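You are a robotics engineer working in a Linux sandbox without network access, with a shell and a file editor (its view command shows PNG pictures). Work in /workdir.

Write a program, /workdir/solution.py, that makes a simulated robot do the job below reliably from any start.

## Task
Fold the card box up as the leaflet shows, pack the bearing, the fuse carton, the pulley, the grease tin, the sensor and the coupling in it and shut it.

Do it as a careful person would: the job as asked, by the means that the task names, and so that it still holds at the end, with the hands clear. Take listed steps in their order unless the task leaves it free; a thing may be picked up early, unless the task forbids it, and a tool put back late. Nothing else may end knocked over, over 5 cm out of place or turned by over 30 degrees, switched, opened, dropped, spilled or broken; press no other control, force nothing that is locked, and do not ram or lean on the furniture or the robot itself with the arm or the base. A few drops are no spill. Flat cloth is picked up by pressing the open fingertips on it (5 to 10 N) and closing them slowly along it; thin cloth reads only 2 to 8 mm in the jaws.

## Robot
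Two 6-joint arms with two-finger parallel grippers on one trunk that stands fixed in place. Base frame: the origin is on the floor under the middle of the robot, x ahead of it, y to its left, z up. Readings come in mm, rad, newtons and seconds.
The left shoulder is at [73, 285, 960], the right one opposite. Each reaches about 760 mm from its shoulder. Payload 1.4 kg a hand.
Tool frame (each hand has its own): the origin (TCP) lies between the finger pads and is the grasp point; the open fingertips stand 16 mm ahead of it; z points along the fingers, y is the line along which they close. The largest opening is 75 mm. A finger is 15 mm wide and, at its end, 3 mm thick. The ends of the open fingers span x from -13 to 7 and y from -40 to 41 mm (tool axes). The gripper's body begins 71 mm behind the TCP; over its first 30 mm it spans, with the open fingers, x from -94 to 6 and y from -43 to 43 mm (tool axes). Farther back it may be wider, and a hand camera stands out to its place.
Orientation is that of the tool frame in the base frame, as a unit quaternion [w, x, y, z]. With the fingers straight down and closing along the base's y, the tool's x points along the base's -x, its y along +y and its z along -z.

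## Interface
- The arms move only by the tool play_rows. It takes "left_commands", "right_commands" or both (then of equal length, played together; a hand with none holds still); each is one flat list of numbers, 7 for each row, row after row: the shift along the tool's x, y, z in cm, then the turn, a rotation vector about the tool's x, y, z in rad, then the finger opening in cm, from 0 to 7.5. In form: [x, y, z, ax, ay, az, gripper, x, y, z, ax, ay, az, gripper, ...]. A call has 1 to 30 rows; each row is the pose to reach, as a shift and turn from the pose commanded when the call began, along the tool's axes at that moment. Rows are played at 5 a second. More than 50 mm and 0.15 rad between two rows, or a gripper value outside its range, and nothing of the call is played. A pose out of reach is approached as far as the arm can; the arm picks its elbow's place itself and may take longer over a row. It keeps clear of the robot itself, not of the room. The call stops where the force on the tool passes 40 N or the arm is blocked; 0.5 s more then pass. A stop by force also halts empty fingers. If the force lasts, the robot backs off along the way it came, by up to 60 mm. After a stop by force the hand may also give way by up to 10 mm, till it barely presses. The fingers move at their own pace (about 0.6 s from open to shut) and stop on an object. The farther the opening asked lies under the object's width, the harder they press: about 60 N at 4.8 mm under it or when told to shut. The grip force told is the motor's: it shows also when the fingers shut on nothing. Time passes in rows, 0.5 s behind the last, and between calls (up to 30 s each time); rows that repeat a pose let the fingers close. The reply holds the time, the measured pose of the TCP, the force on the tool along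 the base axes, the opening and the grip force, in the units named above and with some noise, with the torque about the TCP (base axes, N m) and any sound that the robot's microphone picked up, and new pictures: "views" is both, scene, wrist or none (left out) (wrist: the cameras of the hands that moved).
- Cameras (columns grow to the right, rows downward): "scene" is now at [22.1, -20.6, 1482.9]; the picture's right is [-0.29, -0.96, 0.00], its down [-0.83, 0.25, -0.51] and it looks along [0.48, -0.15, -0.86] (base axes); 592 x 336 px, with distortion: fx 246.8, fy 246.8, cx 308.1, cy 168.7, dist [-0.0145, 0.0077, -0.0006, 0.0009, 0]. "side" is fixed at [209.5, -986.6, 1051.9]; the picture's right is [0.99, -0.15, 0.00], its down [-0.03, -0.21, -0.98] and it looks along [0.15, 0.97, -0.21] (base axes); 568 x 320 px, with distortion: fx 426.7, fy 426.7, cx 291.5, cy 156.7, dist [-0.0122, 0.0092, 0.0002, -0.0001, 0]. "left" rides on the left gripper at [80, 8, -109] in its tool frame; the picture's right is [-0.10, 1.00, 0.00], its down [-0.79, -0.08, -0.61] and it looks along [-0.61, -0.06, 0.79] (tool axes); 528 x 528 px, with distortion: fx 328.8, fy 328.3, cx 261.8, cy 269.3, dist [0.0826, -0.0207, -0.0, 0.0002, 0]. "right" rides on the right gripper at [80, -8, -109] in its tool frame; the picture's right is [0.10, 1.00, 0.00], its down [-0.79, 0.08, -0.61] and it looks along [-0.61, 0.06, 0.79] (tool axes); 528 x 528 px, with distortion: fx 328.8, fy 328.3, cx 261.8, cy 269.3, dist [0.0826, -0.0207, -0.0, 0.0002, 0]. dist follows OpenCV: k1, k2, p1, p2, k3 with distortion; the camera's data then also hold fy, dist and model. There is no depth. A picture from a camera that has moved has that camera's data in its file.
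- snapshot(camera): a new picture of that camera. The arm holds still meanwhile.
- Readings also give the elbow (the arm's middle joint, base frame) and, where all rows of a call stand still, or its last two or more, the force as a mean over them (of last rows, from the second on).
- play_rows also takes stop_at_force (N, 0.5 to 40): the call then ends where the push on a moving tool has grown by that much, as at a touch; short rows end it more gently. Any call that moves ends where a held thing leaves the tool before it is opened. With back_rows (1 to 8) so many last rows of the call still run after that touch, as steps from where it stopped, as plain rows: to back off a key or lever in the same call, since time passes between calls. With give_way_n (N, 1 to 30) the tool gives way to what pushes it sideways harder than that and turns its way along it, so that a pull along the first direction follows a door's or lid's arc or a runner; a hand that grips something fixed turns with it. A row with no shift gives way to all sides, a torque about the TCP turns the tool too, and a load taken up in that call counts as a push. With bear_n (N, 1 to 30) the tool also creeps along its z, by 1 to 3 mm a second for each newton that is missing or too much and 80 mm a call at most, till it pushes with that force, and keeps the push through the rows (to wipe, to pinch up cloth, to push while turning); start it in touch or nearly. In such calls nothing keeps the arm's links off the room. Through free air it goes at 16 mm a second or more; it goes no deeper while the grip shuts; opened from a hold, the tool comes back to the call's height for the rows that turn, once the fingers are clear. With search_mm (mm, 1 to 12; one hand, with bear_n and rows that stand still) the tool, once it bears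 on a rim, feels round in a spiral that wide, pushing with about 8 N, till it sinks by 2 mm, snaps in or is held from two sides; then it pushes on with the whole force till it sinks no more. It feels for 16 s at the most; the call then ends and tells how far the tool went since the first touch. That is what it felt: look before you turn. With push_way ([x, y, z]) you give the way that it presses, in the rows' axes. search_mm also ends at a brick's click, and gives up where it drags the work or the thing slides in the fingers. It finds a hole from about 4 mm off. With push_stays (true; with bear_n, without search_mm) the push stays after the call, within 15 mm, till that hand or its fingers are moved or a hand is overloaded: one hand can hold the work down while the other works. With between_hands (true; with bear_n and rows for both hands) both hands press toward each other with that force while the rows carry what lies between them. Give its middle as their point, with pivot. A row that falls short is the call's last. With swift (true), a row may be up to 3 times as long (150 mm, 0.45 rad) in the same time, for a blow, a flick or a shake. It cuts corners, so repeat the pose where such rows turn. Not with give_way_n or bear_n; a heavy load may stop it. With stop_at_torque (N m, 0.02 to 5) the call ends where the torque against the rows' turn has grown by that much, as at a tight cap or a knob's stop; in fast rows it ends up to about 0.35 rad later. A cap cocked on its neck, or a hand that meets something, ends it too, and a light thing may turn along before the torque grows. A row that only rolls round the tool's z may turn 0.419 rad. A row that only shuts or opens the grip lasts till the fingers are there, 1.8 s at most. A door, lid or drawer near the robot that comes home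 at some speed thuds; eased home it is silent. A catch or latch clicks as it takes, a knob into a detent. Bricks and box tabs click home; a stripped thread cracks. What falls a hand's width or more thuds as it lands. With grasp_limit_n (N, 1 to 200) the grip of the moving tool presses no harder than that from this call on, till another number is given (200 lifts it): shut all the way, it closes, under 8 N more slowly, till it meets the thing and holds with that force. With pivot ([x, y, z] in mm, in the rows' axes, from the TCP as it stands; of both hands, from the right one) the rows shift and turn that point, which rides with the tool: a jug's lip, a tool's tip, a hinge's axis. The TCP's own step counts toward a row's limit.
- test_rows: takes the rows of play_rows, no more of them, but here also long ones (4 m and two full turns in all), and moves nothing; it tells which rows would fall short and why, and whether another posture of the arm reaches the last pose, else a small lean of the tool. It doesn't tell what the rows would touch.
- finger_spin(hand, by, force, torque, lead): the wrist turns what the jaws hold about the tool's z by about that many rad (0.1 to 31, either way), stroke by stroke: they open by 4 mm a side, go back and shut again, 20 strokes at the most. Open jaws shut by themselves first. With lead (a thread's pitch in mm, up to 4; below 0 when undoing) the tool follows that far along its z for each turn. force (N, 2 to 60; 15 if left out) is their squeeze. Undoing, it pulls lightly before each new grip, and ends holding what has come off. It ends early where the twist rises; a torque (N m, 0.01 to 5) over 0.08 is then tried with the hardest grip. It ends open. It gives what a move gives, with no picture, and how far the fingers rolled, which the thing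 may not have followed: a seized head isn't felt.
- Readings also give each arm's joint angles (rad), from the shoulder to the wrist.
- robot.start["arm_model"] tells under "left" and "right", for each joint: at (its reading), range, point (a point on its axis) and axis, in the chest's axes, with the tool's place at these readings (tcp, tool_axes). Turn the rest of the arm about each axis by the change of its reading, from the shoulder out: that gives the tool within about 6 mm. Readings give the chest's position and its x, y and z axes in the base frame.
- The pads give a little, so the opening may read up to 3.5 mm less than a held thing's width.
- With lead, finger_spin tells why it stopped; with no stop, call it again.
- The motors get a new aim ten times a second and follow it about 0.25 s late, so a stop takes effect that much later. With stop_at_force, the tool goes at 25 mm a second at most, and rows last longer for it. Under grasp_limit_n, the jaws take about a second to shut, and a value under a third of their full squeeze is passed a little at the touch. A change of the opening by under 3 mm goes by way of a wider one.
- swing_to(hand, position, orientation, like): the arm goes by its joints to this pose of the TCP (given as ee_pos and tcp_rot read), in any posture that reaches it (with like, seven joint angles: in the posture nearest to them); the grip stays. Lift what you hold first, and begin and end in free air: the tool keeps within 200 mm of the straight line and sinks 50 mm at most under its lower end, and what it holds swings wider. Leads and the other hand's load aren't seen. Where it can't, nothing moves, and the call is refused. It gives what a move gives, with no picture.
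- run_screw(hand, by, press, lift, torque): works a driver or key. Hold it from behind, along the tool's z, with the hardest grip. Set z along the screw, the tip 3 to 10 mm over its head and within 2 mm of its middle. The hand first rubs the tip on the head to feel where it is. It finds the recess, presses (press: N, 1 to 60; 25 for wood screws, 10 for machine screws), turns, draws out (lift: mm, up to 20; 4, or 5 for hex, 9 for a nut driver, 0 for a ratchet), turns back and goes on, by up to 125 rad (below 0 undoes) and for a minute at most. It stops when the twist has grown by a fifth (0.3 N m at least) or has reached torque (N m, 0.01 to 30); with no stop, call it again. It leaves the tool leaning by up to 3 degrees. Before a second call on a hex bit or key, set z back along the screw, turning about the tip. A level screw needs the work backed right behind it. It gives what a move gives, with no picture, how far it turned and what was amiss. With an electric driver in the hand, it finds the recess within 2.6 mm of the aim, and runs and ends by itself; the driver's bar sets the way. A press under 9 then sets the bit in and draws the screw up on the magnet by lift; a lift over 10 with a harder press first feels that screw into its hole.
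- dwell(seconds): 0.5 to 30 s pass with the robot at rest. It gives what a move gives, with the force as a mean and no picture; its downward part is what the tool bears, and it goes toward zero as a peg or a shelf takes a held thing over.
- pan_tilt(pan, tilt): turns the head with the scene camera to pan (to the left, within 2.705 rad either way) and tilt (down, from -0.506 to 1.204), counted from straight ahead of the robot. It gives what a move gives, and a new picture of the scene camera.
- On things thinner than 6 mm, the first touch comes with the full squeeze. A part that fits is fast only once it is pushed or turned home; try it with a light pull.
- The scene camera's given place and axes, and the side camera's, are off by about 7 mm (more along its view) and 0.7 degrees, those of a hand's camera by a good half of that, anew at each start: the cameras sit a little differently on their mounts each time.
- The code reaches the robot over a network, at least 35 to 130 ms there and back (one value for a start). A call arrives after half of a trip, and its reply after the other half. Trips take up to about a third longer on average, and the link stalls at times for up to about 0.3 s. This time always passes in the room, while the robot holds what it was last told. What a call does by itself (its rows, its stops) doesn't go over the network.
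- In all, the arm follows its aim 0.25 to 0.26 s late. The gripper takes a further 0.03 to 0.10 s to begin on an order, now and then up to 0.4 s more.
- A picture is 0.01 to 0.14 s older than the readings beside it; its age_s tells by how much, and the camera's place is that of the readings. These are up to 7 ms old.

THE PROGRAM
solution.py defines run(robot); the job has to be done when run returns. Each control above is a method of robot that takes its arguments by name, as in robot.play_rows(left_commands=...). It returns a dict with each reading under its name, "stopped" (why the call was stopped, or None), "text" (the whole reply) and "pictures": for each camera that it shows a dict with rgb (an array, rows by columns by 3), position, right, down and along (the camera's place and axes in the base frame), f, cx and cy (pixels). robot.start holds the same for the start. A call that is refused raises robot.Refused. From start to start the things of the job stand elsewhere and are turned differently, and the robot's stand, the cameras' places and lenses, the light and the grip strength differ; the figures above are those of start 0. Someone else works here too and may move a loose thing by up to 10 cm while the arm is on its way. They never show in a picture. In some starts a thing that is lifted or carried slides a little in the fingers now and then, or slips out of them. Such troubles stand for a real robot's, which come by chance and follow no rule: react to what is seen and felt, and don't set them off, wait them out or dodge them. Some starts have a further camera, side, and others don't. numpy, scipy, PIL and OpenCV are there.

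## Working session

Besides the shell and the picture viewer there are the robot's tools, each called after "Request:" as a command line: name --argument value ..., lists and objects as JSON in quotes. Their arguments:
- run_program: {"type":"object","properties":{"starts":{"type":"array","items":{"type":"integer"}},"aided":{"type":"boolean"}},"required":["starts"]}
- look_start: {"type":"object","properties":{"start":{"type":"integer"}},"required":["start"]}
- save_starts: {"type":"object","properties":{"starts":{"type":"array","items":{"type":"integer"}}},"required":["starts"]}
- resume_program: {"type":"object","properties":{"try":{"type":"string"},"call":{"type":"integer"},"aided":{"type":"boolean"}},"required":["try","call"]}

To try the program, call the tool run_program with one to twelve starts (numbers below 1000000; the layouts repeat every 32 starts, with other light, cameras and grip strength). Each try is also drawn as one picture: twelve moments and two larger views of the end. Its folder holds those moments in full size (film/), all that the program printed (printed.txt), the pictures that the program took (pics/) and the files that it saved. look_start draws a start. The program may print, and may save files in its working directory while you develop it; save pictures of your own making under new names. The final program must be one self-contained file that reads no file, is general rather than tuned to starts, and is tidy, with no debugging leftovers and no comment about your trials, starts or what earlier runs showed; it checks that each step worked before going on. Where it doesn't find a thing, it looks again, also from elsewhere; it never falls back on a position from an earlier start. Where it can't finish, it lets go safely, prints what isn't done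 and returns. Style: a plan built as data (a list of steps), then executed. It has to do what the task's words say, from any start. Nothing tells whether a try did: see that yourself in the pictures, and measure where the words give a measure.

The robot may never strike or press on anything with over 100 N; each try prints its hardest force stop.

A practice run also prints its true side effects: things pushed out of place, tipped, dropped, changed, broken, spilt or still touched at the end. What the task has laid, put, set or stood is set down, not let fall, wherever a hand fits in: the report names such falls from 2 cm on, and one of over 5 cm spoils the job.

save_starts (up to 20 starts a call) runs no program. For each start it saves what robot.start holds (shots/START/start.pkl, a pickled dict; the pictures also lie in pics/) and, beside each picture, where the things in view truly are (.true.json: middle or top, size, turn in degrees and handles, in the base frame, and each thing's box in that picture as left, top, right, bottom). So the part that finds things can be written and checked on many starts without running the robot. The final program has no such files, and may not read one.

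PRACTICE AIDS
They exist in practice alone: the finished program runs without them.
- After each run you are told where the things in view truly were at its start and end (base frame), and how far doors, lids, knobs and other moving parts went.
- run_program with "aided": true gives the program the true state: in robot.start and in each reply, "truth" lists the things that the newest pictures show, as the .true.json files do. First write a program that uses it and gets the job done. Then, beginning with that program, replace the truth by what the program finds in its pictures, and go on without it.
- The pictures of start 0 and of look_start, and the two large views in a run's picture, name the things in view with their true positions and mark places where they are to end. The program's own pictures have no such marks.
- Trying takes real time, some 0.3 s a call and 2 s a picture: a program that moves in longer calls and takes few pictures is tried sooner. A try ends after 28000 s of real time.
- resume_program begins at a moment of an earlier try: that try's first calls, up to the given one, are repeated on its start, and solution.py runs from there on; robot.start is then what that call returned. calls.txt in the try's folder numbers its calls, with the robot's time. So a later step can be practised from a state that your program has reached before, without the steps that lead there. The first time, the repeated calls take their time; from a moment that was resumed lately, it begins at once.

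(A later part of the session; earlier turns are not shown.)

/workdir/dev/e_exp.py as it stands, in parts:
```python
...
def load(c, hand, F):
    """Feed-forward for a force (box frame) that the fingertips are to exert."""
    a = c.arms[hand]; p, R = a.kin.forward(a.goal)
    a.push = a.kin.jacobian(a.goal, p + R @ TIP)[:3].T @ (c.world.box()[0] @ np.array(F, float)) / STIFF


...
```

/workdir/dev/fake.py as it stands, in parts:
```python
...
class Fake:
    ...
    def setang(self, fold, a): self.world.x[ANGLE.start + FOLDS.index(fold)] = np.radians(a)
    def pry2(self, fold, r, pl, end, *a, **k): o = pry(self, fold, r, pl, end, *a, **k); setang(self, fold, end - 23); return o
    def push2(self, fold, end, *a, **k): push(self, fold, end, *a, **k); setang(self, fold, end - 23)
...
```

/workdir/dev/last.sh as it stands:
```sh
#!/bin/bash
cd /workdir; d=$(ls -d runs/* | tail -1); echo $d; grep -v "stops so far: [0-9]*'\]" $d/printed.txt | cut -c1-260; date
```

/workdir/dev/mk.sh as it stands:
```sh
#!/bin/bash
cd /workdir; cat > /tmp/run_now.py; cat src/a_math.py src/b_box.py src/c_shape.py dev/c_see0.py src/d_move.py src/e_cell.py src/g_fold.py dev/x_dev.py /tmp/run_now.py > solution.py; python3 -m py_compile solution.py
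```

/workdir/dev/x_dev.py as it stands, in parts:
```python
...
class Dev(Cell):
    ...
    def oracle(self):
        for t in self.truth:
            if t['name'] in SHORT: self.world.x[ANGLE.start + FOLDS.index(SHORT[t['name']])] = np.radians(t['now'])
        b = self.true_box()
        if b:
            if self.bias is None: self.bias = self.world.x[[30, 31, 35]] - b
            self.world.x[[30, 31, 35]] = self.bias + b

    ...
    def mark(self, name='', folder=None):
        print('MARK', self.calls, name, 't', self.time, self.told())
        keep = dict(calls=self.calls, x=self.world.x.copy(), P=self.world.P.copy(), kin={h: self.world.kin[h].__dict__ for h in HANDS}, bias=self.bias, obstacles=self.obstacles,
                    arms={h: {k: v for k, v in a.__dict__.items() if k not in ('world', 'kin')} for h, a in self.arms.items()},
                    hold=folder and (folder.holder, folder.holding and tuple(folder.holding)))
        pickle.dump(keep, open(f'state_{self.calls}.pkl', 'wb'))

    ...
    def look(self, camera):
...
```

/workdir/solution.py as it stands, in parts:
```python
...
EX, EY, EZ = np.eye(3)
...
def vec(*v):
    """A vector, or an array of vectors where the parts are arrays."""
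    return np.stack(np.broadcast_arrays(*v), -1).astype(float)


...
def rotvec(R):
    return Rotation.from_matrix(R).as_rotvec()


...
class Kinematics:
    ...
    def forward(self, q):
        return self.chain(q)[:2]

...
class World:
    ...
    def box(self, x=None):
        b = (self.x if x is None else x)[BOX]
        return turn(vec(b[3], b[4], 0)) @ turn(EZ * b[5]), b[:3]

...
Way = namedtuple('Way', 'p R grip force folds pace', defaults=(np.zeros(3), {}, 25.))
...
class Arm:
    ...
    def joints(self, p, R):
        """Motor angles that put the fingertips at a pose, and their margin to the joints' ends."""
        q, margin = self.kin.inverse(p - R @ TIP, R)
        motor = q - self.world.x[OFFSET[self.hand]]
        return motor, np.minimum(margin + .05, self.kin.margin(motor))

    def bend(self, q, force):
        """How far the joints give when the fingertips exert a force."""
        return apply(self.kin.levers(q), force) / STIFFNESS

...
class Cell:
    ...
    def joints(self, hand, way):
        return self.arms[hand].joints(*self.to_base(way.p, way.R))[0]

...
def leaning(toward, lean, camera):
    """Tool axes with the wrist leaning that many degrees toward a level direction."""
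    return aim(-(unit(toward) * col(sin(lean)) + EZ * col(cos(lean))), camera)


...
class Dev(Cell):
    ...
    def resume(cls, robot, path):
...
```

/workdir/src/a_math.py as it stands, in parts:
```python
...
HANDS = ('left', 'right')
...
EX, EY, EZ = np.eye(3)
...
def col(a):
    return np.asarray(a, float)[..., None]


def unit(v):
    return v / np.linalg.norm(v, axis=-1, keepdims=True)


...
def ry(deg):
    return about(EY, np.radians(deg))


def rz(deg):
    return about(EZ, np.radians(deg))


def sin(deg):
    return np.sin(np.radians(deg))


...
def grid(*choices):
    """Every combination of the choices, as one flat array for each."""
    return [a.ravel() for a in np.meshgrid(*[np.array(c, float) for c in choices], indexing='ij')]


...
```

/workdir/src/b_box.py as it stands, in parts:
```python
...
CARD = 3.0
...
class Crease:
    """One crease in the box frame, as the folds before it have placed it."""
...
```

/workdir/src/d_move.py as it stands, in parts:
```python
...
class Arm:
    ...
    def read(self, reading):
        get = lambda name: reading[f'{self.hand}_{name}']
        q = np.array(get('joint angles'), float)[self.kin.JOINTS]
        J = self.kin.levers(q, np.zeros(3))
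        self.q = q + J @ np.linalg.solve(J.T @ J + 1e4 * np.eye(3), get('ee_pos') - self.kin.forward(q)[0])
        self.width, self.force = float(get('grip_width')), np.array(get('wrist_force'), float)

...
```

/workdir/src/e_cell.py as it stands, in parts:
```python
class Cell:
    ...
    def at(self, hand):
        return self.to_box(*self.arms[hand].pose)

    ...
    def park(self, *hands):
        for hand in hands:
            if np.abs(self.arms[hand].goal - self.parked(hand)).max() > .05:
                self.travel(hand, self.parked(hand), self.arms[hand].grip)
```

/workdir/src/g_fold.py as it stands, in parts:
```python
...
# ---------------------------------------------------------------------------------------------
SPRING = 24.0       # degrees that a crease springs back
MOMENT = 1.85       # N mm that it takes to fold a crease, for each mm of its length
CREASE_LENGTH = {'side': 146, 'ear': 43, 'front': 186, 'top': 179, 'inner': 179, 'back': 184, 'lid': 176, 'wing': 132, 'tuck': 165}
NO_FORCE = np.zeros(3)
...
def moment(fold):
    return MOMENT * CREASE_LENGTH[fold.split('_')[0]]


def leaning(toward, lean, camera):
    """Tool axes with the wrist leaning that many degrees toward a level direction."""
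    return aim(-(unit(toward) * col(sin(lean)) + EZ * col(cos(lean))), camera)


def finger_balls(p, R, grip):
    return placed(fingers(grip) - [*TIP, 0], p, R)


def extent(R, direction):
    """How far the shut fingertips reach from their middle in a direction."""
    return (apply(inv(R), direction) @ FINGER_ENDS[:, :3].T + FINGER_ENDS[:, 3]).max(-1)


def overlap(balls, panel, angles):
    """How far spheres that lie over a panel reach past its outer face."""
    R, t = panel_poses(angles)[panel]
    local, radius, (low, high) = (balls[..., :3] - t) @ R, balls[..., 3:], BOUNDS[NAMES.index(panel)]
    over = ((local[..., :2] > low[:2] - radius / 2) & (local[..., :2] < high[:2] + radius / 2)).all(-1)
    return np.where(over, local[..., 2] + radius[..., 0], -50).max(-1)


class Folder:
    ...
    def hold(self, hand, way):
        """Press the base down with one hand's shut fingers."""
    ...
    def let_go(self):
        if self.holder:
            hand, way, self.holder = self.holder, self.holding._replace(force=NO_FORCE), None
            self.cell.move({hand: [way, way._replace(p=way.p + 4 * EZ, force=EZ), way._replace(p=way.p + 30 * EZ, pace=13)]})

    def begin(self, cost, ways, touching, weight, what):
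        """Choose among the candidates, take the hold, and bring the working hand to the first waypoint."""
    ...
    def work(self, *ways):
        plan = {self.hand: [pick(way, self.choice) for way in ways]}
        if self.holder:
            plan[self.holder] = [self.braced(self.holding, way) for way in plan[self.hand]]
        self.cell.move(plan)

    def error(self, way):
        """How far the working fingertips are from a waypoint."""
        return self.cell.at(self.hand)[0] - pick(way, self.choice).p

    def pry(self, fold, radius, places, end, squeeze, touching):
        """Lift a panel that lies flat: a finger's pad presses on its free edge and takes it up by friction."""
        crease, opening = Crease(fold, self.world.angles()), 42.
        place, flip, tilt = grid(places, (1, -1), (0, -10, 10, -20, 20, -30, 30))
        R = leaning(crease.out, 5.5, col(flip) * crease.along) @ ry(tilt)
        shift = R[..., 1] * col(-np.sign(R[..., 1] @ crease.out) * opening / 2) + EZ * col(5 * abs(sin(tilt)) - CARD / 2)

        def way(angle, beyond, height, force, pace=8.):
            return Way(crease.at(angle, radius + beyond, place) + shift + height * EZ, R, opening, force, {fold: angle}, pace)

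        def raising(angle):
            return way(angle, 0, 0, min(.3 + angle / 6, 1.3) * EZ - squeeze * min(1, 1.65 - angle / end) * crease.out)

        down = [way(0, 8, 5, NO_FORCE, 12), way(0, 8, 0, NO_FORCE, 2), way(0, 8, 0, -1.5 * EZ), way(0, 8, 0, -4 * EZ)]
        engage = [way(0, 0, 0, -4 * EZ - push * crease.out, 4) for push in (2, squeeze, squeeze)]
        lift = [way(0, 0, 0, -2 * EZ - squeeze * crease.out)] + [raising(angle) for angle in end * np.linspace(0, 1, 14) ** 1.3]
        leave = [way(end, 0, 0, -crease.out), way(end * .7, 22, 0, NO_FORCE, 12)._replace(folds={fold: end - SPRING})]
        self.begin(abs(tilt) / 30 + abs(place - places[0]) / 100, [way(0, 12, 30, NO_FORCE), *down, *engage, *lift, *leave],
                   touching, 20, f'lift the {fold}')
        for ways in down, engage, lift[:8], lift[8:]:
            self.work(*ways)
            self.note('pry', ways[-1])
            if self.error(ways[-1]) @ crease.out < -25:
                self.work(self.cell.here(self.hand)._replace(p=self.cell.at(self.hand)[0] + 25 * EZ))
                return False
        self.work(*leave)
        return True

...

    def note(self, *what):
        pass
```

Request:
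resume_program --try "006_start30" --call 25 --aided true

```text
start 30: the program crashed; ended at 144 s after 30 calls; force stops 0; side effects: spares is still touched; picture: runs/026_start30/film.png
truly, at the start (base frame, mm): card box middle [422.0, 59.0, 741.0], turned -92.0 degrees; bearing middle [550.0, -186.0, 752.0], turned 177.0 degrees; card box inside top [424.0, 59.0, 743.0], turned -92.0 degrees; fuse carton middle [461.0, -174.0, 753.0], turned 168.0 degrees; pulley middle [539.0, -265.0, 754.0], turned 172.0 degrees; grease tin middle [450.0, -253.0, 753.0], turned -176.0 degrees; sensor middle [524.0, -344.0, 753.0], turned 175.0 degrees; coupling middle [439.0, -332.0, 755.0], turned 172.0 degrees; card box inner wall middle [265.0, 65.0, 741.0], turned to 0.0 degrees (shut 90.0, open 0.0); card box wall top middle [293.0, 64.0, 741.0], turned to -0.0 degrees (shut 90.0, open 0.0); card box front wall middle [321.0, 63.0, 741.0], turned to -0.0 degrees (shut 90.0, open 0.0); card box right front ear middle [316.0, -53.0, 741.0], turned to -0.0 degrees (shut 90.0, open 0.0); card box right side middle [418.0, -57.0, 741.0], turned to 0.0 degrees (shut 90.0, open 0.0); card box left front ear middle [323.0, 179.0, 741.0], turned to -0.0 degrees (shut 90.0, open 0.0); spares tray middle [495.0, -259.0, 746.0], turned 172.0 degrees; card box left side middle [426.0, 176.0, 741.0], turned to 0.0 degrees (shut 90.0, open 0.0)
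truly, at the end (base frame, mm): card box middle [423.0, 59.0, 741.0], turned -92.0 degrees; bearing middle [550.0, -186.0, 752.0], turned 177.0 degrees; card box inside top [424.0, 59.0, 743.0], turned -92.0 degrees; fuse carton middle [461.0, -174.0, 753.0], turned 168.0 degrees; pulley middle [539.0, -265.0, 754.0], turned 172.0 degrees; grease tin middle [450.0, -253.0, 753.0], turned -176.0 degrees; coupling middle [439.0, -332.0, 755.0], turned 172.0 degrees; card box right side middle [419.0, -57.0, 742.0], turned to 0.4 degrees (shut 90.0, open 0.0); card box left side middle [427.0, 166.0, 761.0], turned to 53.4 degrees (shut 90.0, open 0.0); card box right front ear middle [316.0, -53.0, 742.0], turned to 0.0 degrees (shut 90.0, open 0.0); card box right back ear middle [519.0, -60.0, 742.0], turned to 0.1 degrees (shut 90.0, open 0.0); card box front wall middle [322.0, 63.0, 742.0], turned to 0.0 degrees (shut 90.0, open 0.0); card box back wall middle [524.0, 56.0, 741.0], turned to 0.0 degrees (shut 90.0, open 0.0); card box left back ear middle [527.0, 162.0, 761.0], turned to 0.0 degrees (shut 90.0, open 0.0); card box left front ear middle [324.0, 169.0, 761.0], turned to 0.0 degrees (shut 90.0, open 0.0); card box wall top middle [294.0, 64.0, 742.0], turned to -0.0 degrees (shut 90.0, open 0.0)
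truly, parts that move: card box inner wall turns from 90 (shut) to 0 (open) degrees: 0 at the start, 0 to 0 on the way, -0 at the end; card box wall top turns from 90 (shut) to 0 (open) degrees: -0 at the start, -0 to -0 on the way, -0 at the end; card box front wall turns from 90 (shut) to 0 (open) degrees: -0 at the start, -0 to -0 on the way, 0 at the end; card box right front ear turns from 90 (shut) to 0 (open) degrees: -0 at the start, -0 to -0 on the way, 0 at the end; card box right side turns from 90 (shut) to 0 (open) degrees: 0 at the start, 0 to 0.4 on the way, 0.4 at the end; card box left front ear turns from 90 (shut) to 0 (open) degrees: -0 at the start, -0 to -0 on the way, 0 at the end; card box left side turns from 90 (shut) to 0 (open) degrees: 0 at the start, 0 to 108.5 on the way, 53.4 at the end; card box back wall turns from 90 (shut) to 0 (open) degrees: -0 at the start, -0 to 0.1 on the way, 0 at the end
[-101.5    0.3   36.5] err [7.7 0.3 4.3] felt [ 8.   0.1 -1.2] w 42.7 {side_l: 47} box [422, 59, 741] -92 0
True {side_l: 20} box [422, 59, 741] -92 0
> fold the side_l: left cost 0.19 p [-134    0    5] z [ 57   0 -82] x [   0 -100    0] hold [ 18 -22   5] [-30  27 -91] [ 68 -61 -41] 1.6s
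 42 short -2.5 left at [-96.6  -1.2  39.3] err [ 7.4 -1.2 -2.5] felt [ 3.7 -0.4  1.2] w 0.0 {side_l: 84} box [422, 59, 741] -92 0
 42 reached 87.5 left at [-96.6  -1.2  39.3] err [ 7.4 -1.2 -2.5] felt [ 3.7 -0.4  1.2] w 0.0 {side_l: 84} box [422, 59, 741] -92 0
{side_l: 40} box [422, 59, 741] -92 0
> fold the side_l: left cost 0.19 p [-131    0   16] z [ 57   0 -82] x [   0 -100    0] hold [ 18 -22   5] [-30  27 -91] [ 68 -61 -41] 1.9s
 45 short -3.3 left at [-78.9  -6.1  41. ] err [ 7.5 -6.1 -2.3] felt [ 3.2  0.2 -0. ] w 0.0 {side_l: 108} box [422, 59, 741] -92 0
 45 reached 111.3 left at [-78.9  -6.1  41. ] err [ 7.5 -6.1 -2.3] felt [ 3.2  0.2 -0. ] w 0.0 {side_l: 108} box [422, 59, 741] -92 0
MARK 47 side_l t 116.5 {side_l: 53} box [422, 59, 741] -92 0
> lift the side_r: right cost 0.00 p [128   0   2] z [ -10    0 -100] x [   0 -100    0] hold [-36   0   3] [ 11  18 -98] [ 85 -52   0] 7.3s
 53 pry right at [128.6  -2.7  -0.3] err [ 1.  -2.7 -2.3] felt [ 0.2 -0.  -2.7] w 41.8 {side_l: 53} box [422, 59, 741] -92 0
 54 pry right at [116.1  -2.    0.4] err [-3.5 -2.  -1.7] felt [-13.    0.1  -2.5] w 43.2 {side_l: 53} box [422, 59, 741] -92 0
   !! 55 ['stopped in row 8 (right hand): the arm was blocked (hand on something outside); the commanded pose is now the measured one']
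Traceback (most recent call last):
  File "solution.py", line 1109, in run
    ok = f.pry(name, 49, (0, -30, 30), 38, 14, [name, 'base']); c.oracle(); print(ok, c.told())
  File "solution.py", line 945, in pry
    self.work(*ways)
    ~~~~~~~~~^^^^^^^
  File "solution.py", line 919, in work
    self.cell.move(plan)
    ~~~~~~~~~~~~~~^^^^^^
  File "solution.py", line 679, in move
    self.play(tracks, **options)
    ~~~~~~~~~^^^^^^^^^^^^^^^^^^^
  File "solution.py", line 657, in play
    raise Trouble(reply['stopped'] or 'a pose was out of reach')
<run_path>.Trouble: stopped in row 8 (right hand): the arm was blocked (hand on something outside); the commanded pose is now the measured one
```

```bash
cd /workdir && dev/last.sh | cut -c1-190 | sed 's/ box \[/ [/' | head -45
```

```text
runs/026_start30
> lift the side_l: left cost 0.00 p [-128    0    2] z [  10    0 -100] x [   0 -100    0] hold [ 18 -22   5] [-30  27 -91] [ 68 -61 -41] 3.9s
 30 pry left at [-126.9    0.3    2.1] err [0.7 0.3 0.1] felt [ 0.  -0.  -4.2] w 42.0 {} [422, 59, 741] -92 0
 31 pry left at [-113.6   -0.5    3. ] err [ 6.  -0.5  1. ] felt [12.9 -0.1 -4.4] w 43.2 {} [422, 59, 741] -92 0
 32 pry left at [-113.2   -0.1   13.3] err [ 5.  -0.1 -0.5] felt [13.  -0.2  0.9] w 43.2 {side_l: 12} [422, 59, 741] -92 0
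 33 pry left at [-64.5  -3.9  38.6] err [44.7 -3.9  6.4] felt [0.6 0.6 2.5] w 42.0 {side_l: 3} [422, 59, 741] -92 0
False {side_l: 3} [422, 59, 741] -92 0
> lift the side_l: left cost 0.00 p [-128    0    2] z [  10    0 -100] x [   0 -100    0] hold [ 18 -22   5] [-30  27 -91] [ 68 -61 -41] 3.7s
 36 pry left at [-127.5    0.6    2.1] err [0.1 0.6 0.1] felt [ 0.1 -0.1 -3.8] w 42.0 {side_l: 3} [422, 59, 741] -92 0
 37 pry left at [-113.4    0.     3.2] err [6.2 0.  1.2] felt [12.9 -0.1 -4.4] w 43.2 {side_l: 3} [422, 59, 741] -92 0
 38 pry left at [-111.4    0.3   16.4] err [6.8 0.3 2.6] felt [12.8 -0.1 -0.3] w 43.2 {side_l: 18} [422, 59, 741] -92 0
 39 pry left at [-101.5    0.3   36.5] err [7.7 0.3 4.3] felt [ 8.   0.1 -1.2] w 42.7 {side_l: 47} [422, 59, 741] -92 0
True {side_l: 20} [422, 59, 741] -92 0
> fold the side_l: left cost 0.19 p [-134    0    5] z [ 57   0 -82] x [   0 -100    0] hold [ 18 -22   5] [-30  27 -91] [ 68 -61 -41] 1.6s
 42 short -2.5 left at [-96.6  -1.2  39.3] err [ 7.4 -1.2 -2.5] felt [ 3.7 -0.4  1.2] w 0.0 {side_l: 84} [422, 59, 741] -92 0
 42 reached 87.5 left at [-96.6  -1.2  39.3] err [ 7.4 -1.2 -2.5] felt [ 3.7 -0.4  1.2] w 0.0 {side_l: 84} [422, 59, 741] -92 0
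{side_l: 40} [422, 59, 741] -92 0
> fold the side_l: left cost 0.19 p [-131    0   16] z [ 57   0 -82] x [   0 -100    0] hold [ 18 -22   5] [-30  27 -91] [ 68 -61 -41] 1.9s
 45 short -3.3 left at [-78.9  -6.1  41. ] err [ 7.5 -6.1 -2.3] felt [ 3.2  0.2 -0. ] w 0.0 {side_l: 108} [422, 59, 741] -92 0
 45 reached 111.3 left at [-78.9  -6.1  41. ] err [ 7.5 -6.1 -2.3] felt [ 3.2  0.2 -0. ] w 0.0 {side_l: 108} [422, 59, 741] -92 0
MARK 47 side_l t 116.5 {side_l: 53} [422, 59, 741] -92 0
> lift the side_r: right cost 0.00 p [128   0   2] z [ -10    0 -100] x [   0 -100    0] hold [-36   0   3] [ 11  18 -98] [ 85 -52   0] 7.3s
 53 pry right at [128.6  -2.7  -0.3] err [ 1.  -2.7 -2.3] felt [ 0.2 -0.  -2.7] w 41.8 {side_l: 53} [422, 59, 741] -92 0
 54 pry right at [116.1  -2.    0.4] err [-3.5 -2.  -1.7] felt [-13.    0.1  -2.5] w 43.2 {side_l: 53} [422, 59, 741] -92 0
   !! 55 ['stopped in row 8 (right hand): the arm was blocked (hand on something outside); the commanded pose is now the measured one']
Traceback (most recent call last):
  File "solution.py", line 1109, in run
    ok = f.pry(name, 49, (0, -30, 30), 38, 14, [name, 'base']); c.oracle(); print(ok, c.told())
  File "solution.py", line 945, in pry
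    self.work(*ways)
    ~~~~~~~~~^^^^^^^
  File "solution.py", line 919, in work
    self.cell.move(plan)
    ~~~~~~~~~~~~~~^^^^^^
  File "solution.py", line 679, in move
    self.play(tracks, **options)
    ~~~~~~~~~^^^^^^^^^^^^^^^^^^^
  File "solution.py", line 657, in play
    raise Trouble(reply['stopped'] or 'a pose was out of reach')
<run_path>.Trouble: stopped in row 8 (right hand): the arm was blocked (hand on something outside); the commanded pose is now the measured one
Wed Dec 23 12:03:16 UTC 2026
```

```bash
cd /workdir && cat runs/018_start30/printed.txt | cut -c1-210 | head -50; sed -n '/^def run/,$p' runs/018_start30/solution.py; cat > /tmp/t.py <<'E'
import runpy, pickle, numpy as np
G=runpy.run_path('/workdir/solution.py'); globals().update(G)
class Rb: start=pickle.load(open('/workdir/shots/30/start.pkl','rb'))
c,f=Dev.resume(Rb,'/workdir/runs/006_start30/state_25.pkl'); np.set_printoptions(precision=3)
for hand,s in (('left',-1),('right',1)):
    w=Way(vec(s*120,0,8),leaning(s*EX,5.5,-EY),42,vec(-s*14,0,1.3)); a=c.arms[hand]; q=c.joints(hand,w); b=a.bend(q,c.world.box()[0]@w.force)
    (p0,R0),(p1,R1)=a.kin.forward(q),a.kin.forward(q+b); print(hand,q,b,p1-p0,np.linalg.norm(rotvec(R0.T@R1)))
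E
python3 /tmp/t.py
```

```text
side32 8 dp 51 dR 0.135 dq [ 0.1  5.8  2.7  3.7  6.6 -1.4] at [ 0.6 -6.7  0.1] [ 1.5 -0.5  7.7]
side32 12 dp 74 dR 0.203 dq [ 0.2  7.9  4.1  6.3 10.5 -2.4] at [ 1.9 -7.1 -1.8] [-0.9  0.  12.7]
side32 14 dp 85 dR 0.236 dq [ 0.   8.9  4.9  7.2 12.3 -2.8] at [ 1.6 -8.6 -2.6] [-0.4  0.  14.2]
side32 16 dp 97 dR 0.272 dq [ 0.1 10.   5.6  8.6 14.2 -3.3] at [ 2.  -8.6 -3.2] [ 1.9  1.1 16.3]
side32 18 dp 108 dR 0.306 dq [-0.1 11.   6.3  9.9 16.2 -3.8] at [  1.1 -10.7  -4.2] [ 1.7  0.8 18.6]
side32 20 dp 119 dR 0.341 dq [-0.2 12.1  6.9 11.2 18.1 -4.3] at [  1.2 -11.7  -4.9] [ 1.1 -0.8 20.1]
side32 22 dp 129 dR 0.373 dq [-0.1 13.2  7.1 12.6 20.  -4.9] at [  3.2 -12.3  -6.6] [ 2.3  0.8 21.6]
side32 24 dp 140 dR 0.409 dq [-0.3 14.2  7.7 14.1 22.  -5.4] at [  2.1 -14.5  -7.8] [ 0.   1.1 22.7]
side32 26 dp 151 dR 0.446 dq [ 0.1 15.4  8.4 15.5 23.9 -5.7] at [  4.7 -11.9  -8.2] [ 3.3  2.1 25. ]
side32 28 dp 160 dR 0.477 dq [-0.2 16.   9.1 16.8 25.9 -6.3] at [  3.6 -15.6 -11.1] [ 1.   0.7 25.2]
   !! 38 ['stopped in row 1 (right hand): the arm was blocked (hand on something outside); the commanded pose is now the measured one']
TROUBLE 31 stopped in row 1 (right hand): the arm was blocked (hand on something outside); the commanded pose is now the measured one
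back30 8 dp 62 dR 0.153 dq [-0.8  5.   6.2  4.  -2.5  0. ] at [-0.2 -4.9  2.6] [-1.4  1.1 16.1]
back30 12 dp 88 dR 0.236 dq [-0.8  7.3  7.3  8.8 -2.7  0. ] at [ 0.6 -5.5  0.9] [-2.1 -0.2 20.7]
back30 14 dp 98 dR 0.268 dq [-0.9  8.4  7.6 10.7 -2.8 -0.2] at [ 2.5 -8.2 -1.6] [-1.2  0.5 22. ]
back30 16 dp 111 dR 0.308 dq [-1.   9.5  8.3 12.9 -2.7 -0.2] at [ 2.8 -9.3 -2.6] [ 0.1  0.6 22.1]
back30 18 dp 124 dR 0.348 dq [-1.  10.6  9.1 14.9 -2.6 -0.3] at [  2.7 -10.   -3.1] [-1.   1.3 24.4]
back30 20 dp 136 dR 0.39 dq [-1.1 11.6  9.8 17.4 -2.7 -0.3] at [  2.6 -10.7  -4.4] [-1.3  0.8 24.5]
back30 22 dp 145 dR 0.421 dq [-1.2 11.9 10.4 19.7 -2.9 -0.4] at [  4.5 -12.8  -9.3] [-1.   0.4 25.6]
   !! 49 ['stopped in row 1 (right hand): the arm was blocked (hand on something outside); the commanded pose is now the measured one']
TROUBLE 24 stopped in row 1 (right hand): the arm was blocked (hand on something outside); the commanded pose is now the measured one
upright 8 dp 37 dR 0.053 dq [-0.9  5.4  2.5 -5.1  4.3  0.2] at [  7.9 -16.5  -0.9] [ 2.2  0.8 14.4]
upright 12 dp 53 dR 0.092 dq [-0.6  7.4  4.2 -4.9  6.2  0.1] at [  8.9 -15.8  -2.4] [ 2.6  1.4 17.1]
upright 14 dp 60 dR 0.113 dq [-0.5  8.5  4.6 -4.6  7.5 -0. ] at [  9.6 -16.4  -3.5] [-2.5 -3.4 18.7]
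upright 16 dp 68 dR 0.132 dq [-0.6  9.9  4.3 -3.9  8.2 -0.2] at [ 10.2 -17.4  -4.7] [ 3.2  3.4 20.9]
upright 18 dp 77 dR 0.155 dq [-0.6 11.   5.1 -3.8  9.3 -0.3] at [ 10.1 -17.4  -5. ] [ 0.4  2.5 22.6]
upright 20 dp 85 dR 0.175 dq [-0.9 12.7  4.6 -2.9 10.  -0.5] at [  9.6 -19.5  -6.1] [-2.1 -0.9 24.1]
upright 22 dp 93 dR 0.196 dq [-0.6 13.7  5.2 -2.7 11.1 -0.6] at [ 10.9 -18.8  -6.9] [ 0.8  2.1 25.6]
upright 24 dp 102 dR 0.219 dq [-0.8 14.6  6.5 -2.7 12.1 -0.8] at [ 10.  -19.   -7.4] [ 3.6  4.1 28.5]
   !! 61 ['stopped in row 1 (right hand): the arm was blocked (hand on something outside); the commanded pose is now the measured one']
TROUBLE 26 stopped in row 1 (right hand): the arm was blocked (hand on something outside); the commanded pose is now the measured one
def run(robot):
    c, f = Dev.resume(robot, '/workdir/runs/006_start30/state_25.pkl'); h = 'right'
    for R, label in ((leaning(EX, 32, -EY), 'side32'), (leaning(vec(.6, -.8, 0), 30, vec(.6, -.8, 0)), 'back30'), (leaning(EX, 5, -EY), 'upright')):
        w = Way(vec(0, 0, 3 + extent(R, -EZ)), R, 0.)
        c.reach(h, w._replace(p=w.p + 25 * EZ)); c.move({h: [w._replace(pace=6)]})
        try:
            for F in (8, 12, 14, 16, 18, 20, 22, 24, 26, 28, 31):
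                c.move({h: [w._replace(force=-F * EZ)]}); a = c.arms[h]; (p0, R0), (p1, R1) = a.kin.forward(a.told), a.kin.forward(a.q)
                print(label, F, 'dp', round(np.linalg.norm(p1 - p0)), 'dR', round(np.linalg.norm(rotvec(R0.T @ R1)), 3), 'dq', (a.told - a.q) * 100, 'at', c.at(h)[0], a.force)
            c.move({h: [w]})
        except Trouble as e: print('TROUBLE', F, e)
        c.move({h: [w._replace(p=w.p + 40 * EZ)]})
left [0.251 0.827 1.554 0.745 1.493 0.286] [ 0.066 -0.013 -0.015 -0.06  -0.252  0.063] [ -0.906 -71.671  18.444] 0.2668218202944307
right [0.522 0.85  1.477 0.668 1.477 0.615] [ 0.06  -0.027 -0.04  -0.199 -0.209  0.063] [17.411 84.677 40.814] 0.33904717808867435
```

```bash
cd /workdir && python3 - <<'E'
s=open('src/g_fold.py').read()
a=s.index('    def pry('); b=s.index('    def note(')
s=s[:a]+'''    def pry(self, fold, radius, places, ends, squeeze, touching):
        """Lift a panel that lies flat: a finger's pad presses on its free edge and takes it up by friction.

        A first small lift leaves a gap under the edge, so that the next one has a surer hold."""
        crease, opening = Crease(fold, self.world.angles()), 42.
        place, flip, tilt = grid(places, (1, -1), (0, -10, 10, -20, 20, -30, 30))
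        R = leaning(crease.out, 6, col(flip) * crease.along) @ ry(tilt)
        shift = R[..., 1] * col(-np.sign(R[..., 1] @ crease.out) * opening / 2) + EZ * col(5 * abs(sin(tilt)) - CARD / 2)

        def way(angle, beyond, height, force, pace=8.):
            return Way(crease.at(angle, radius + beyond, place) + shift + height * EZ, R, opening, force, {fold: angle}, pace)

        def lift(end):
            return [way(0, 0, 0, -2 * EZ - squeeze * crease.out)] + [
                way(angle, 0, 0, min(.3 + angle / 5, 2) * EZ - squeeze * min(1, 1.6 - angle / 48) * crease.out)
                for angle in end * np.linspace(0, 1, 4 + int(end / 5)) ** 1.25]

        def leave(end):
            return [way(end * .8, 0, 0, -3 * crease.out), way(rest(end), 0, 0, NO_FORCE), way(rest(end), 11, 4, NO_FORCE, 12)]

        down = [way(0, 8, 5, NO_FORCE, 12), way(0, 8, 0, NO_FORCE, 2), way(0, 8, 0, -1.5 * EZ), way(0, 8, 0, -4 * EZ)]
        engage = [way(0, 0, 0, -4 * EZ - push * crease.out, 4) for push in (2, squeeze, squeeze)]
        above = way(0, 12, 30, NO_FORCE, 15)
        self.begin(abs(tilt) / 30 + abs(place - places[0]) / 100, [above, *down, *engage, *lift(ends[-1]), *leave(ends[-1])],
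                   touching, 20, f'lift the {fold}')
        for end in ends:
            for ways in down, engage + lift(end):
                self.work(*ways)
                self.note('pry', ways[-1])
            if self.error(ways[-1]) @ crease.out < -20:
                self.work(ways[-1]._replace(p=ways[-1].p + 15 * EZ), above._replace(p=ways[-1].p + 15 * EZ), above)
            else:
                self.work(*leave(end))
            self.note('left', ways[-1])

    def reached(self, fold, force):
        """The angle to which the working fingers, as they stand and bend, have pushed a panel."""
        (p, R), angles = self.cell.at(self.hand), self.world.angles()
        angle = (Crease(fold, angles).angle(p) + 90) % 360 - 90
        for _ in range(8):
            angle += overlap(finger_balls(p - FLEX * force, R, self.cell.arms[self.hand].grip), fold, {**angles, fold: angle})
        return angle

    def push(self, fold, end, radius, places, touching, rounds=4):
        """Push a panel round its crease from behind with the shut fingertips."""
        angles = self.world.angles()
        crease, start = Crease(fold, angles), angles[fold]
        level = abs(crease.axis[2]) < .5
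        behind = unit((crease.out if level else -crease.way(.5 * (start + end) + 90)) * [1, 1, 0])
        first = max(start - 14, 6) if level else start - 14
        leans, swings = ((25, 35, 45), (-55, -30, 0, 30, 55)) if level else ((4, 14, 28), range(-135, 181, 45))
        place, lean, swing, roll = grid(places, leans, swings, range(0, 360, 45))
        R = leaning(rz(swing) @ behind, lean, rz(roll) @ behind)

        def way(angle, share, pace=9.):
            ahead = crease.way(angle + 90)
            p = crease.at(angle, radius, place) - ahead * col(CARD / 2 + extent(R, ahead))
            if not level or angle > 70:
                p -= ahead * col(np.maximum(0, overlap(finger_balls(p, R, 0), fold, {**angles, fold: angle})))
            p[:, 2] = np.maximum(p[:, 2], 4 + extent(R, -EZ))
            return Way(p, R, 0., ahead * share * moment(fold) / radius, {fold: max(angle, start)}, pace)

        arc = [way(a, np.clip((a - start + 5) / 20, 0, 1), 12) for a in np.linspace(first, end - 7, 2 + int((end - first) / 16))]
        entry = arc[0]._replace(p=arc[0].p + (crease.out * 28 if level else -crease.way(first + 90) * 6), force=NO_FORCE, pace=15)
        settled = max(rest(end), start)
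        leave = [way(a, share, 20)._replace(folds={fold: max(a, settled)})
                 for a, share in zip(np.linspace(end, settled - 14, 5)[1:], (.6, .3, 0, 0))]
        leave.append(leave[-1]._replace(p=leave[-1].p + 40 * EZ + 10 * behind))
        shank = (crease.at(end, radius, place) - way(end, 1).p) @ crease.way(end + 90) - extent(R, crease.way(end + 90))
        cost = abs(place - places[0]) / 100 + .3 * (roll % 180 != 90) + shank / 8 \\
            + (abs(lean - 35) / 40 + abs(swing) / 80 if level else abs(lean - 8) / 40)
        self.begin(cost, [entry._replace(p=entry.p + 40 * EZ), entry, *arc, way(end, 1), *leave], touching,
                   20 if level else 12, f'fold the {fold}')
        self.work(entry, *arc)
        aimed = end - 7
        for _ in range(rounds):
            short = end - self.reached(fold, arc[-1].force)
            self.note(f'short {short:.1f}', way(aimed, 1))
            if short < 1.5:
                break
            aimed += min(short, 12)
            self.work(way(aimed, 1))
        self.note(f'reached {self.reached(fold, arc[-1].force):.1f}', way(aimed, 1))
        self.work(*leave)

'''+s[b:]
s=s.replace("SPRING = 24.0       # degrees that a crease springs back\nMOMENT = 1.85","FLEX = .55          # mm that the fingertips give for each newton, unseen by the motors\nMOMENT = 1.2 ")
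s=s.replace('''def leaning(''','''def rest(peak):
    """The angle to which a crease springs back once it has been folded this far."""
    return max(0, .55 * (peak - 11))


def leaning(''')
open('src/g_fold.py','w').write(s)
s=open('dev/fake.py').read()
s=s.replace("setang(self, fold, end - 23); return o","setang(self, fold, rest(end[-1])); return o").replace("setang(self, fold, end - 23)","setang(self, fold, rest(end))")
open('dev/fake.py','w').write(s)
E
cat > /tmp/r.py <<'E'
def run(robot):
    c, f = Dev.resume(robot, '/workdir/runs/026_start30/state_47.pkl')
    c.look('scene'); c.oracle()
    f.push('side_l', 167, 42, (0, -30, 30), ['side_l']); c.oracle(); c.mark('side_l', f)
    name = 'side_r'
    for k in range(2):
        f.pry(name, 49, (0, -30, 30), (22, 44), 11, [name, 'base']); c.oracle()
        if c.world.angles()[name] > 10: break
    else: return
    f.push(name, 167, 42, (0, -30, 30), [name]); c.oracle(); c.look('right'); c.mark(name, f)
    for name, place in (('ear_fr', 120), ('ear_br', 120), ('ear_fl', -120), ('ear_bl', -120)):
        f.push(name, 163, 44, (place, place * 1.05), [name]); c.oracle(); c.mark(name, f)
    f.let_go(); c.park(*HANDS); c.look('scene'); c.mark('ears', f)
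E
dev/mk.sh < /tmp/r.py && timeout 250 python3 -u dev/fake.py 30 | grep -v "^ [0-9]" | cut -c1-250
```

```text
> fold the side_l: left cost 0.44 p [-127    0   25] z [ 71   0 -71] x [   0 -100    0] hold [ 18 -22   5] [-30  27 -91] [ 68 -61 -41] 3.6s
MARK 52 side_l t 7.8 {}
> lift the side_r: right cost 0.00 p [128   0   2] z [-10   0 -99] x [   0 -100    0] hold [-18   0   5] [ 21  35 -91] [ 27 -92 -29] 7.1s
> fold the side_r: right cost 0.19 p [134   0   5] z [-57   0 -82] x [   0 -100    0] hold [-18   0   5] [ 21  35 -91] [ 27 -92 -29] 2.9s
MARK 68 side_r t 45.4 {}
> fold the ear_fr: right cost 0.34 p [ 137 -108   27] z [ -4  24 -97] x [99 15  0] hold [-54  44   4] [ 31   5 -95] [-51 -83 -21] 21.6s
MARK 75 ear_fr t 61.7 {}
> fold the ear_br: right cost 1.41 p [111 114  35] z [-14  19 -97] x [-80 -60   0] hold [-54  44   4] [ 31   5 -95] [-51 -83 -21] 10.6s
MARK 79 ear_br t 71.7 {}
> fold the ear_fl: left cost 0.46 p [-118 -112   34] z [ 19  14 -97] x [-97  17 -17] hold [36 22  5] [-46   8 -89] [ 68 -61 -41] 25.3s
MARK 87 ear_fl t 92.9 {}
> fold the ear_bl: left cost 1.07 p [-110  114   29] z [ 14  19 -97] x [ 17 -97 -17] hold [54  0  4] [-16  14 -98] [  5 -99 -15] 17.6s
MARK 95 ear_bl t 111.5 {}
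MARK 99 ears t 120.4 {}
cpu 91.70895481109619
```

Request:
resume_program --try "026_start30" --call 47 --aided true

```text
start 30: the program crashed; ended at 196 s after 28 calls; force stops 0; side effects: none; picture: runs/027_start30/film.png
truly, at the start (base frame, mm): card box middle [422.0, 59.0, 741.0], turned -92.0 degrees; bearing middle [550.0, -186.0, 752.0], turned 177.0 degrees; card box inside top [424.0, 59.0, 743.0], turned -92.0 degrees; fuse carton middle [461.0, -174.0, 753.0], turned 168.0 degrees; pulley middle [539.0, -265.0, 754.0], turned 172.0 degrees; grease tin middle [450.0, -253.0, 753.0], turned -176.0 degrees; sensor middle [524.0, -344.0, 753.0], turned 175.0 degrees; coupling middle [439.0, -332.0, 755.0], turned 172.0 degrees; card box inner wall middle [265.0, 65.0, 741.0], turned to 0.0 degrees (shut 90.0, open 0.0); card box wall top middle [293.0, 64.0, 741.0], turned to -0.0 degrees (shut 90.0, open 0.0); card box front wall middle [321.0, 63.0, 741.0], turned to -0.0 degrees (shut 90.0, open 0.0); card box right front ear middle [316.0, -53.0, 741.0], turned to -0.0 degrees (shut 90.0, open 0.0); card box right side middle [418.0, -57.0, 741.0], turned to 0.0 degrees (shut 90.0, open 0.0); card box left front ear middle [323.0, 179.0, 741.0], turned to -0.0 degrees (shut 90.0, open 0.0); spares tray middle [495.0, -259.0, 746.0], turned 172.0 degrees; card box left side middle [426.0, 176.0, 741.0], turned to 0.0 degrees (shut 90.0, open 0.0)
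truly, at the end (base frame, mm): card box middle [419.0, 44.0, 741.0], turned -93.0 degrees; bearing middle [550.0, -186.0, 752.0], turned 177.0 degrees; card box inside top [420.0, 43.0, 743.0], turned -93.0 degrees; fuse carton middle [461.0, -174.0, 753.0], turned 168.0 degrees; pulley middle [539.0, -265.0, 754.0], turned 172.0 degrees; grease tin middle [450.0, -253.0, 753.0], turned -176.0 degrees; coupling middle [439.0, -332.0, 755.0], turned 172.0 degrees; card box right side middle [414.0, -63.0, 761.0], turned to 52.6 degrees (shut 90.0, open 0.0); card box left side middle [423.0, 139.0, 766.0], turned to 81.3 degrees (shut 90.0, open 0.0); card box front wall middle [318.0, 48.0, 742.0], turned to 0.2 degrees (shut 90.0, open 0.0); card box back wall middle [520.0, 39.0, 742.0], turned to 0.0 degrees (shut 90.0, open 0.0); card box right back ear middle [514.0, -67.0, 761.0], turned to 0.1 degrees (shut 90.0, open 0.0); card box right front ear middle [311.0, -58.0, 761.0], turned to 0.0 degrees (shut 90.0, open 0.0); card box left front ear middle [322.0, 149.0, 765.0], turned to -10.7 degrees (shut 90.0, open 0.0); card box wall top middle [290.0, 50.0, 742.0], turned to -0.0 degrees (shut 90.0, open 0.0); card box left back ear middle [524.0, 139.0, 765.0], turned to -10.7 degrees (shut 90.0, open 0.0)
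truly, parts that move: card box inner wall turns from 90 (shut) to 0 (open) degrees: 0 at the start, 0 to 0 on the way, -0 at the end; card box wall top turns from 90 (shut) to 0 (open) degrees: -0 at the start, -0 to -0 on the way, -0 at the end; card box front wall turns from 90 (shut) to 0 (open) degrees: -0 at the start, -0 to 0.2 on the way, 0.2 at the end; card box right front ear turns from 90 (shut) to 0 (open) degrees: -0 at the start, -0 to -0 on the way, 0 at the end; card box right side turns from 90 (shut) to 0 (open) degrees: 0 at the start, 0 to 66.1 on the way, 52.6 at the end; card box left front ear turns from 90 (shut) to 0 (open) degrees: -0 at the start, -27.9 to -0 on the way, -10.7 at the end; card box left side turns from 90 (shut) to 0 (open) degrees: 0 at the start, 0 to 146.5 on the way, 81.3 at the end; card box back wall turns from 90 (shut) to 0 (open) degrees: -0 at the start, -0 to 0.2 on the way, 0 at the end
92 0
 66 left right at [133.2  -2.1  27.9] err [27.4 -2.1 -8.3] felt [0.4 0.  1.5] w 41.8 {side_r: 3, side_l: 82, ear_fl: -11, ear_bl: -11} box [422, 59, 741] -92 0
> lift the side_r: right cost 0.00 p [128   0   2] z [-10   0 -99] x [   0 -100    0] hold [-18   0   5] [ 21  35 -91] [ 27 -92 -29] 4.1s
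 68 pry right at [128.5  -1.9  -0.4] err [ 0.9 -1.9 -2.6] felt [ 0.2 -0.  -2.8] w 41.8 {side_r: 3, side_l: 81, ear_fl: -11, ear_bl: -11} box [422, 59, 741] -92 0
 69 pry right at [114.7   0.1  18.3] err [-1.3  0.1 -2.3] felt [-10.4  -0.1   2.5] w 42.7 {side_r: 21, side_l: 81, ear_fl: -11, ear_bl: -11} box [422, 59, 741] -92 0
 70 left right at [134.   -1.9   8. ] err [ 18.   -1.9 -12.6] felt [ 0.1 -0.   1.4] w 41.8 {side_r: 5, side_l: 81, ear_fl: -11, ear_bl: -11} box [422, 59, 741] -92 0
 71 pry right at [129.2  -1.5  -0.4] err [ 1.6 -1.5 -2.6] felt [ 0.1 -0.2 -2.7] w 41.8 {side_r: 6, side_l: 81, ear_fl: -11, ear_bl: -11} box [422, 59, 741] -92 0
 72 pry right at [92.4 -0.4 43.8] err [-13.5  -0.4   7.6] felt [-5.6  0.5  1.6] w 42.2 {side_r: 66, side_l: 81, ear_fl: -11, ear_bl: -11} box [422, 59, 741] -92 0
 73 left right at [129.4  -6.1  22.5] err [ 23.5  -6.1 -13.7] felt [-0.3  0.7 -1.1] w 41.8 {side_r: 31, side_l: 81, ear_fl: -11, ear_bl: -11} box [422, 59, 741] -92 0
> fold the side_r: right cost 0.19 p [133   0   9] z [-57   0 -82] x [   0 -100    0] hold [-18   0   5] [ 21  35 -91] [ 27 -92 -29] 3.1s
   !! 75 ['stopped in row 15 (right hand): the held thing left the tool; the commanded pose is now the measured one']
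Traceback (most recent call last):
  File "solution.py", line 1126, in run
    f.push(name, 167, 42, (0, -30, 30), [name]); c.oracle(); c.look('right'); c.mark(name, f)
    ~~~~~~^^^^^^^^^^^^^^^^^^^^^^^^^^^^^^^^^^^^^
  File "solution.py", line 1003, in push
    self.work(entry, *arc)
    ~~~~~~~~~^^^^^^^^^^^^^
  File "solution.py", line 924, in work
    self.cell.move(plan)
    ~~~~~~~~~~~~~~^^^^^^
  File "solution.py", line 679, in move
    self.play(tracks, **options)
    ~~~~~~~~~^^^^^^^^^^^^^^^^^^^
  File "solution.py", line 657, in play
    raise Trouble(reply['stopped'] or 'a pose was out of reach')
<run_path>.Trouble: stopped in row 15 (right hand): the held thing left the tool; the commanded pose is now the measured one
```

```bash
cd /workdir && dev/last.sh | cut -c1-190 | sed 's/ box \[/ [/' | head -50
```

```text
runs/027_start30
> fold the side_l: left cost 0.44 p [-127    0   25] z [ 71   0 -71] x [   0 -100    0] hold [ 18 -22   5] [-30  27 -91] [ 68 -61 -41] 3.7s
 50 short 26.8 left at [-57.8  -0.9  28.9] err [-5.  -0.9 10.9] felt [ 5.   1.  -7.5] w 0.0 {side_l: 139, ear_bl: -8, ear_fl: -8} [422, 59, 741] -92 0
 51 short 22.1 left at [-56.1  -0.9  25.9] err [-5.8 -0.9 15.9] felt [ 5.5  1.4 -9.4] w 0.0 {side_l: 143, ear_bl: -17, ear_fl: -17} [422, 59, 741] -92 0
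 52 short 18.7 left at [-54.8  -0.7  23.8] err [-5.4 -0.7 18.3] felt [  5.3   1.8 -10.7] w 0.0 {side_l: 146, ear_bl: -26, ear_fl: -26} [422, 59, 741] -92 0
 53 short 19.0 left at [-55.7  -1.   23.5] err [-5.6 -1.  18. ] felt [ 2.8  1.8 -9.3] w 0.0 {side_l: 146, ear_bl: -28, ear_fl: -28} [422, 59, 741] -92 0
 54 reached 148.7 left at [-54.8  -1.2  23.6] err [-2.3 -1.2 18.1] felt [ 1.5  1.5 -8.8] w 0.0 {side_l: 146, ear_bl: -28, ear_fl: -28} [422, 59, 741] -92 0
MARK 55 side_l t 130.5 {side_l: 82, ear_bl: -11, ear_fl: -11} [422, 59, 741] -92 0
> lift the side_r: right cost 0.00 p [128   0   2] z [-10   0 -99] x [   0 -100    0] hold [-18   0   5] [ 21  35 -91] [ 27 -92 -29] 7.9s
 61 pry right at [128.7  -1.9  -0.5] err [ 1.  -1.9 -2.7] felt [ 0.2 -0.1 -2.7] w 41.8 {side_l: 82, ear_fl: -11, ear_bl: -11} [422, 59, 741] -92 0
 62 pry right at [58.5  4.3 32.9] err [-57.5   4.3  12.4] felt [-0.9  0.4  4.8] w 41.8 {side_l: 82, ear_fl: -11, ear_bl: -11} [422, 59, 741] -92 0
 63 left right at [132.2  -3.3  28.1] err [16.1 -3.3  7.6] felt [0.4 0.2 0.8] w 41.8 {side_l: 82, ear_fl: -11, ear_bl: -11} [422, 59, 741] -92 0
 64 pry right at [126.8  -3.1  -0.2] err [-0.8 -3.1 -2.4] felt [ 0.4  0.1 -3.1] w 41.8 {side_l: 82, ear_fl: -11, ear_bl: -11} [422, 59, 741] -92 0
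 65 pry right at [56.5  6.6 50.2] err [-49.3   6.6  14. ] felt [ 0.6 -0.1  3.4] w 41.8 {side_l: 82, side_r: 3, ear_fl: -11, ear_bl: -11} [422, 59, 741] -92 0
 66 left right at [133.2  -2.1  27.9] err [27.4 -2.1 -8.3] felt [0.4 0.  1.5] w 41.8 {side_r: 3, side_l: 82, ear_fl: -11, ear_bl: -11} [422, 59, 741] -92 0
> lift the side_r: right cost 0.00 p [128   0   2] z [-10   0 -99] x [   0 -100    0] hold [-18   0   5] [ 21  35 -91] [ 27 -92 -29] 4.1s
 68 pry right at [128.5  -1.9  -0.4] err [ 0.9 -1.9 -2.6] felt [ 0.2 -0.  -2.8] w 41.8 {side_r: 3, side_l: 81, ear_fl: -11, ear_bl: -11} [422, 59, 741] -92 0
 69 pry right at [114.7   0.1  18.3] err [-1.3  0.1 -2.3] felt [-10.4  -0.1   2.5] w 42.7 {side_r: 21, side_l: 81, ear_fl: -11, ear_bl: -11} [422, 59, 741] -92 0
 70 left right at [134.   -1.9   8. ] err [ 18.   -1.9 -12.6] felt [ 0.1 -0.   1.4] w 41.8 {side_r: 5, side_l: 81, ear_fl: -11, ear_bl: -11} [422, 59, 741] -92 0
 71 pry right at [129.2  -1.5  -0.4] err [ 1.6 -1.5 -2.6] felt [ 0.1 -0.2 -2.7] w 41.8 {side_r: 6, side_l: 81, ear_fl: -11, ear_bl: -11} [422, 59, 741] -92 0
 72 pry right at [92.4 -0.4 43.8] err [-13.5  -0.4   7.6] felt [-5.6  0.5  1.6] w 42.2 {side_r: 66, side_l: 81, ear_fl: -11, ear_bl: -11} [422, 59, 741] -92 0
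 73 left right at [129.4  -6.1  22.5] err [ 23.5  -6.1 -13.7] felt [-0.3  0.7 -1.1] w 41.8 {side_r: 31, side_l: 81, ear_fl: -11, ear_bl: -11} [422, 59, 741] -92 0
> fold the side_r: right cost 0.19 p [133   0   9] z [-57   0 -82] x [   0 -100    0] hold [-18   0   5] [ 21  35 -91] [ 27 -92 -29] 3.1s
   !! 75 ['stopped in row 15 (right hand): the held thing left the tool; the commanded pose is now the measured one']
Traceback (most recent call last):
  File "solution.py", line 1126, in run
    f.push(name, 167, 42, (0, -30, 30), [name]); c.oracle(); c.look('right'); c.mark(name, f)
    ~~~~~~^^^^^^^^^^^^^^^^^^^^^^^^^^^^^^^^^^^^^
  File "solution.py", line 1003, in push
    self.work(entry, *arc)
    ~~~~~~~~~^^^^^^^^^^^^^
  File "solution.py", line 924, in work
    self.cell.move(plan)
    ~~~~~~~~~~~~~~^^^^^^
  File "solution.py", line 679, in move
    self.play(tracks, **options)
    ~~~~~~~~~^^^^^^^^^^^^^^^^^^^
  File "solution.py", line 657, in play
    raise Trouble(reply['stopped'] or 'a pose was out of reach')
<run_path>.Trouble: stopped in row 15 (right hand): the held thing left the tool; the commanded pose is now the measured one
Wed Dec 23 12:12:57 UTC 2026
```

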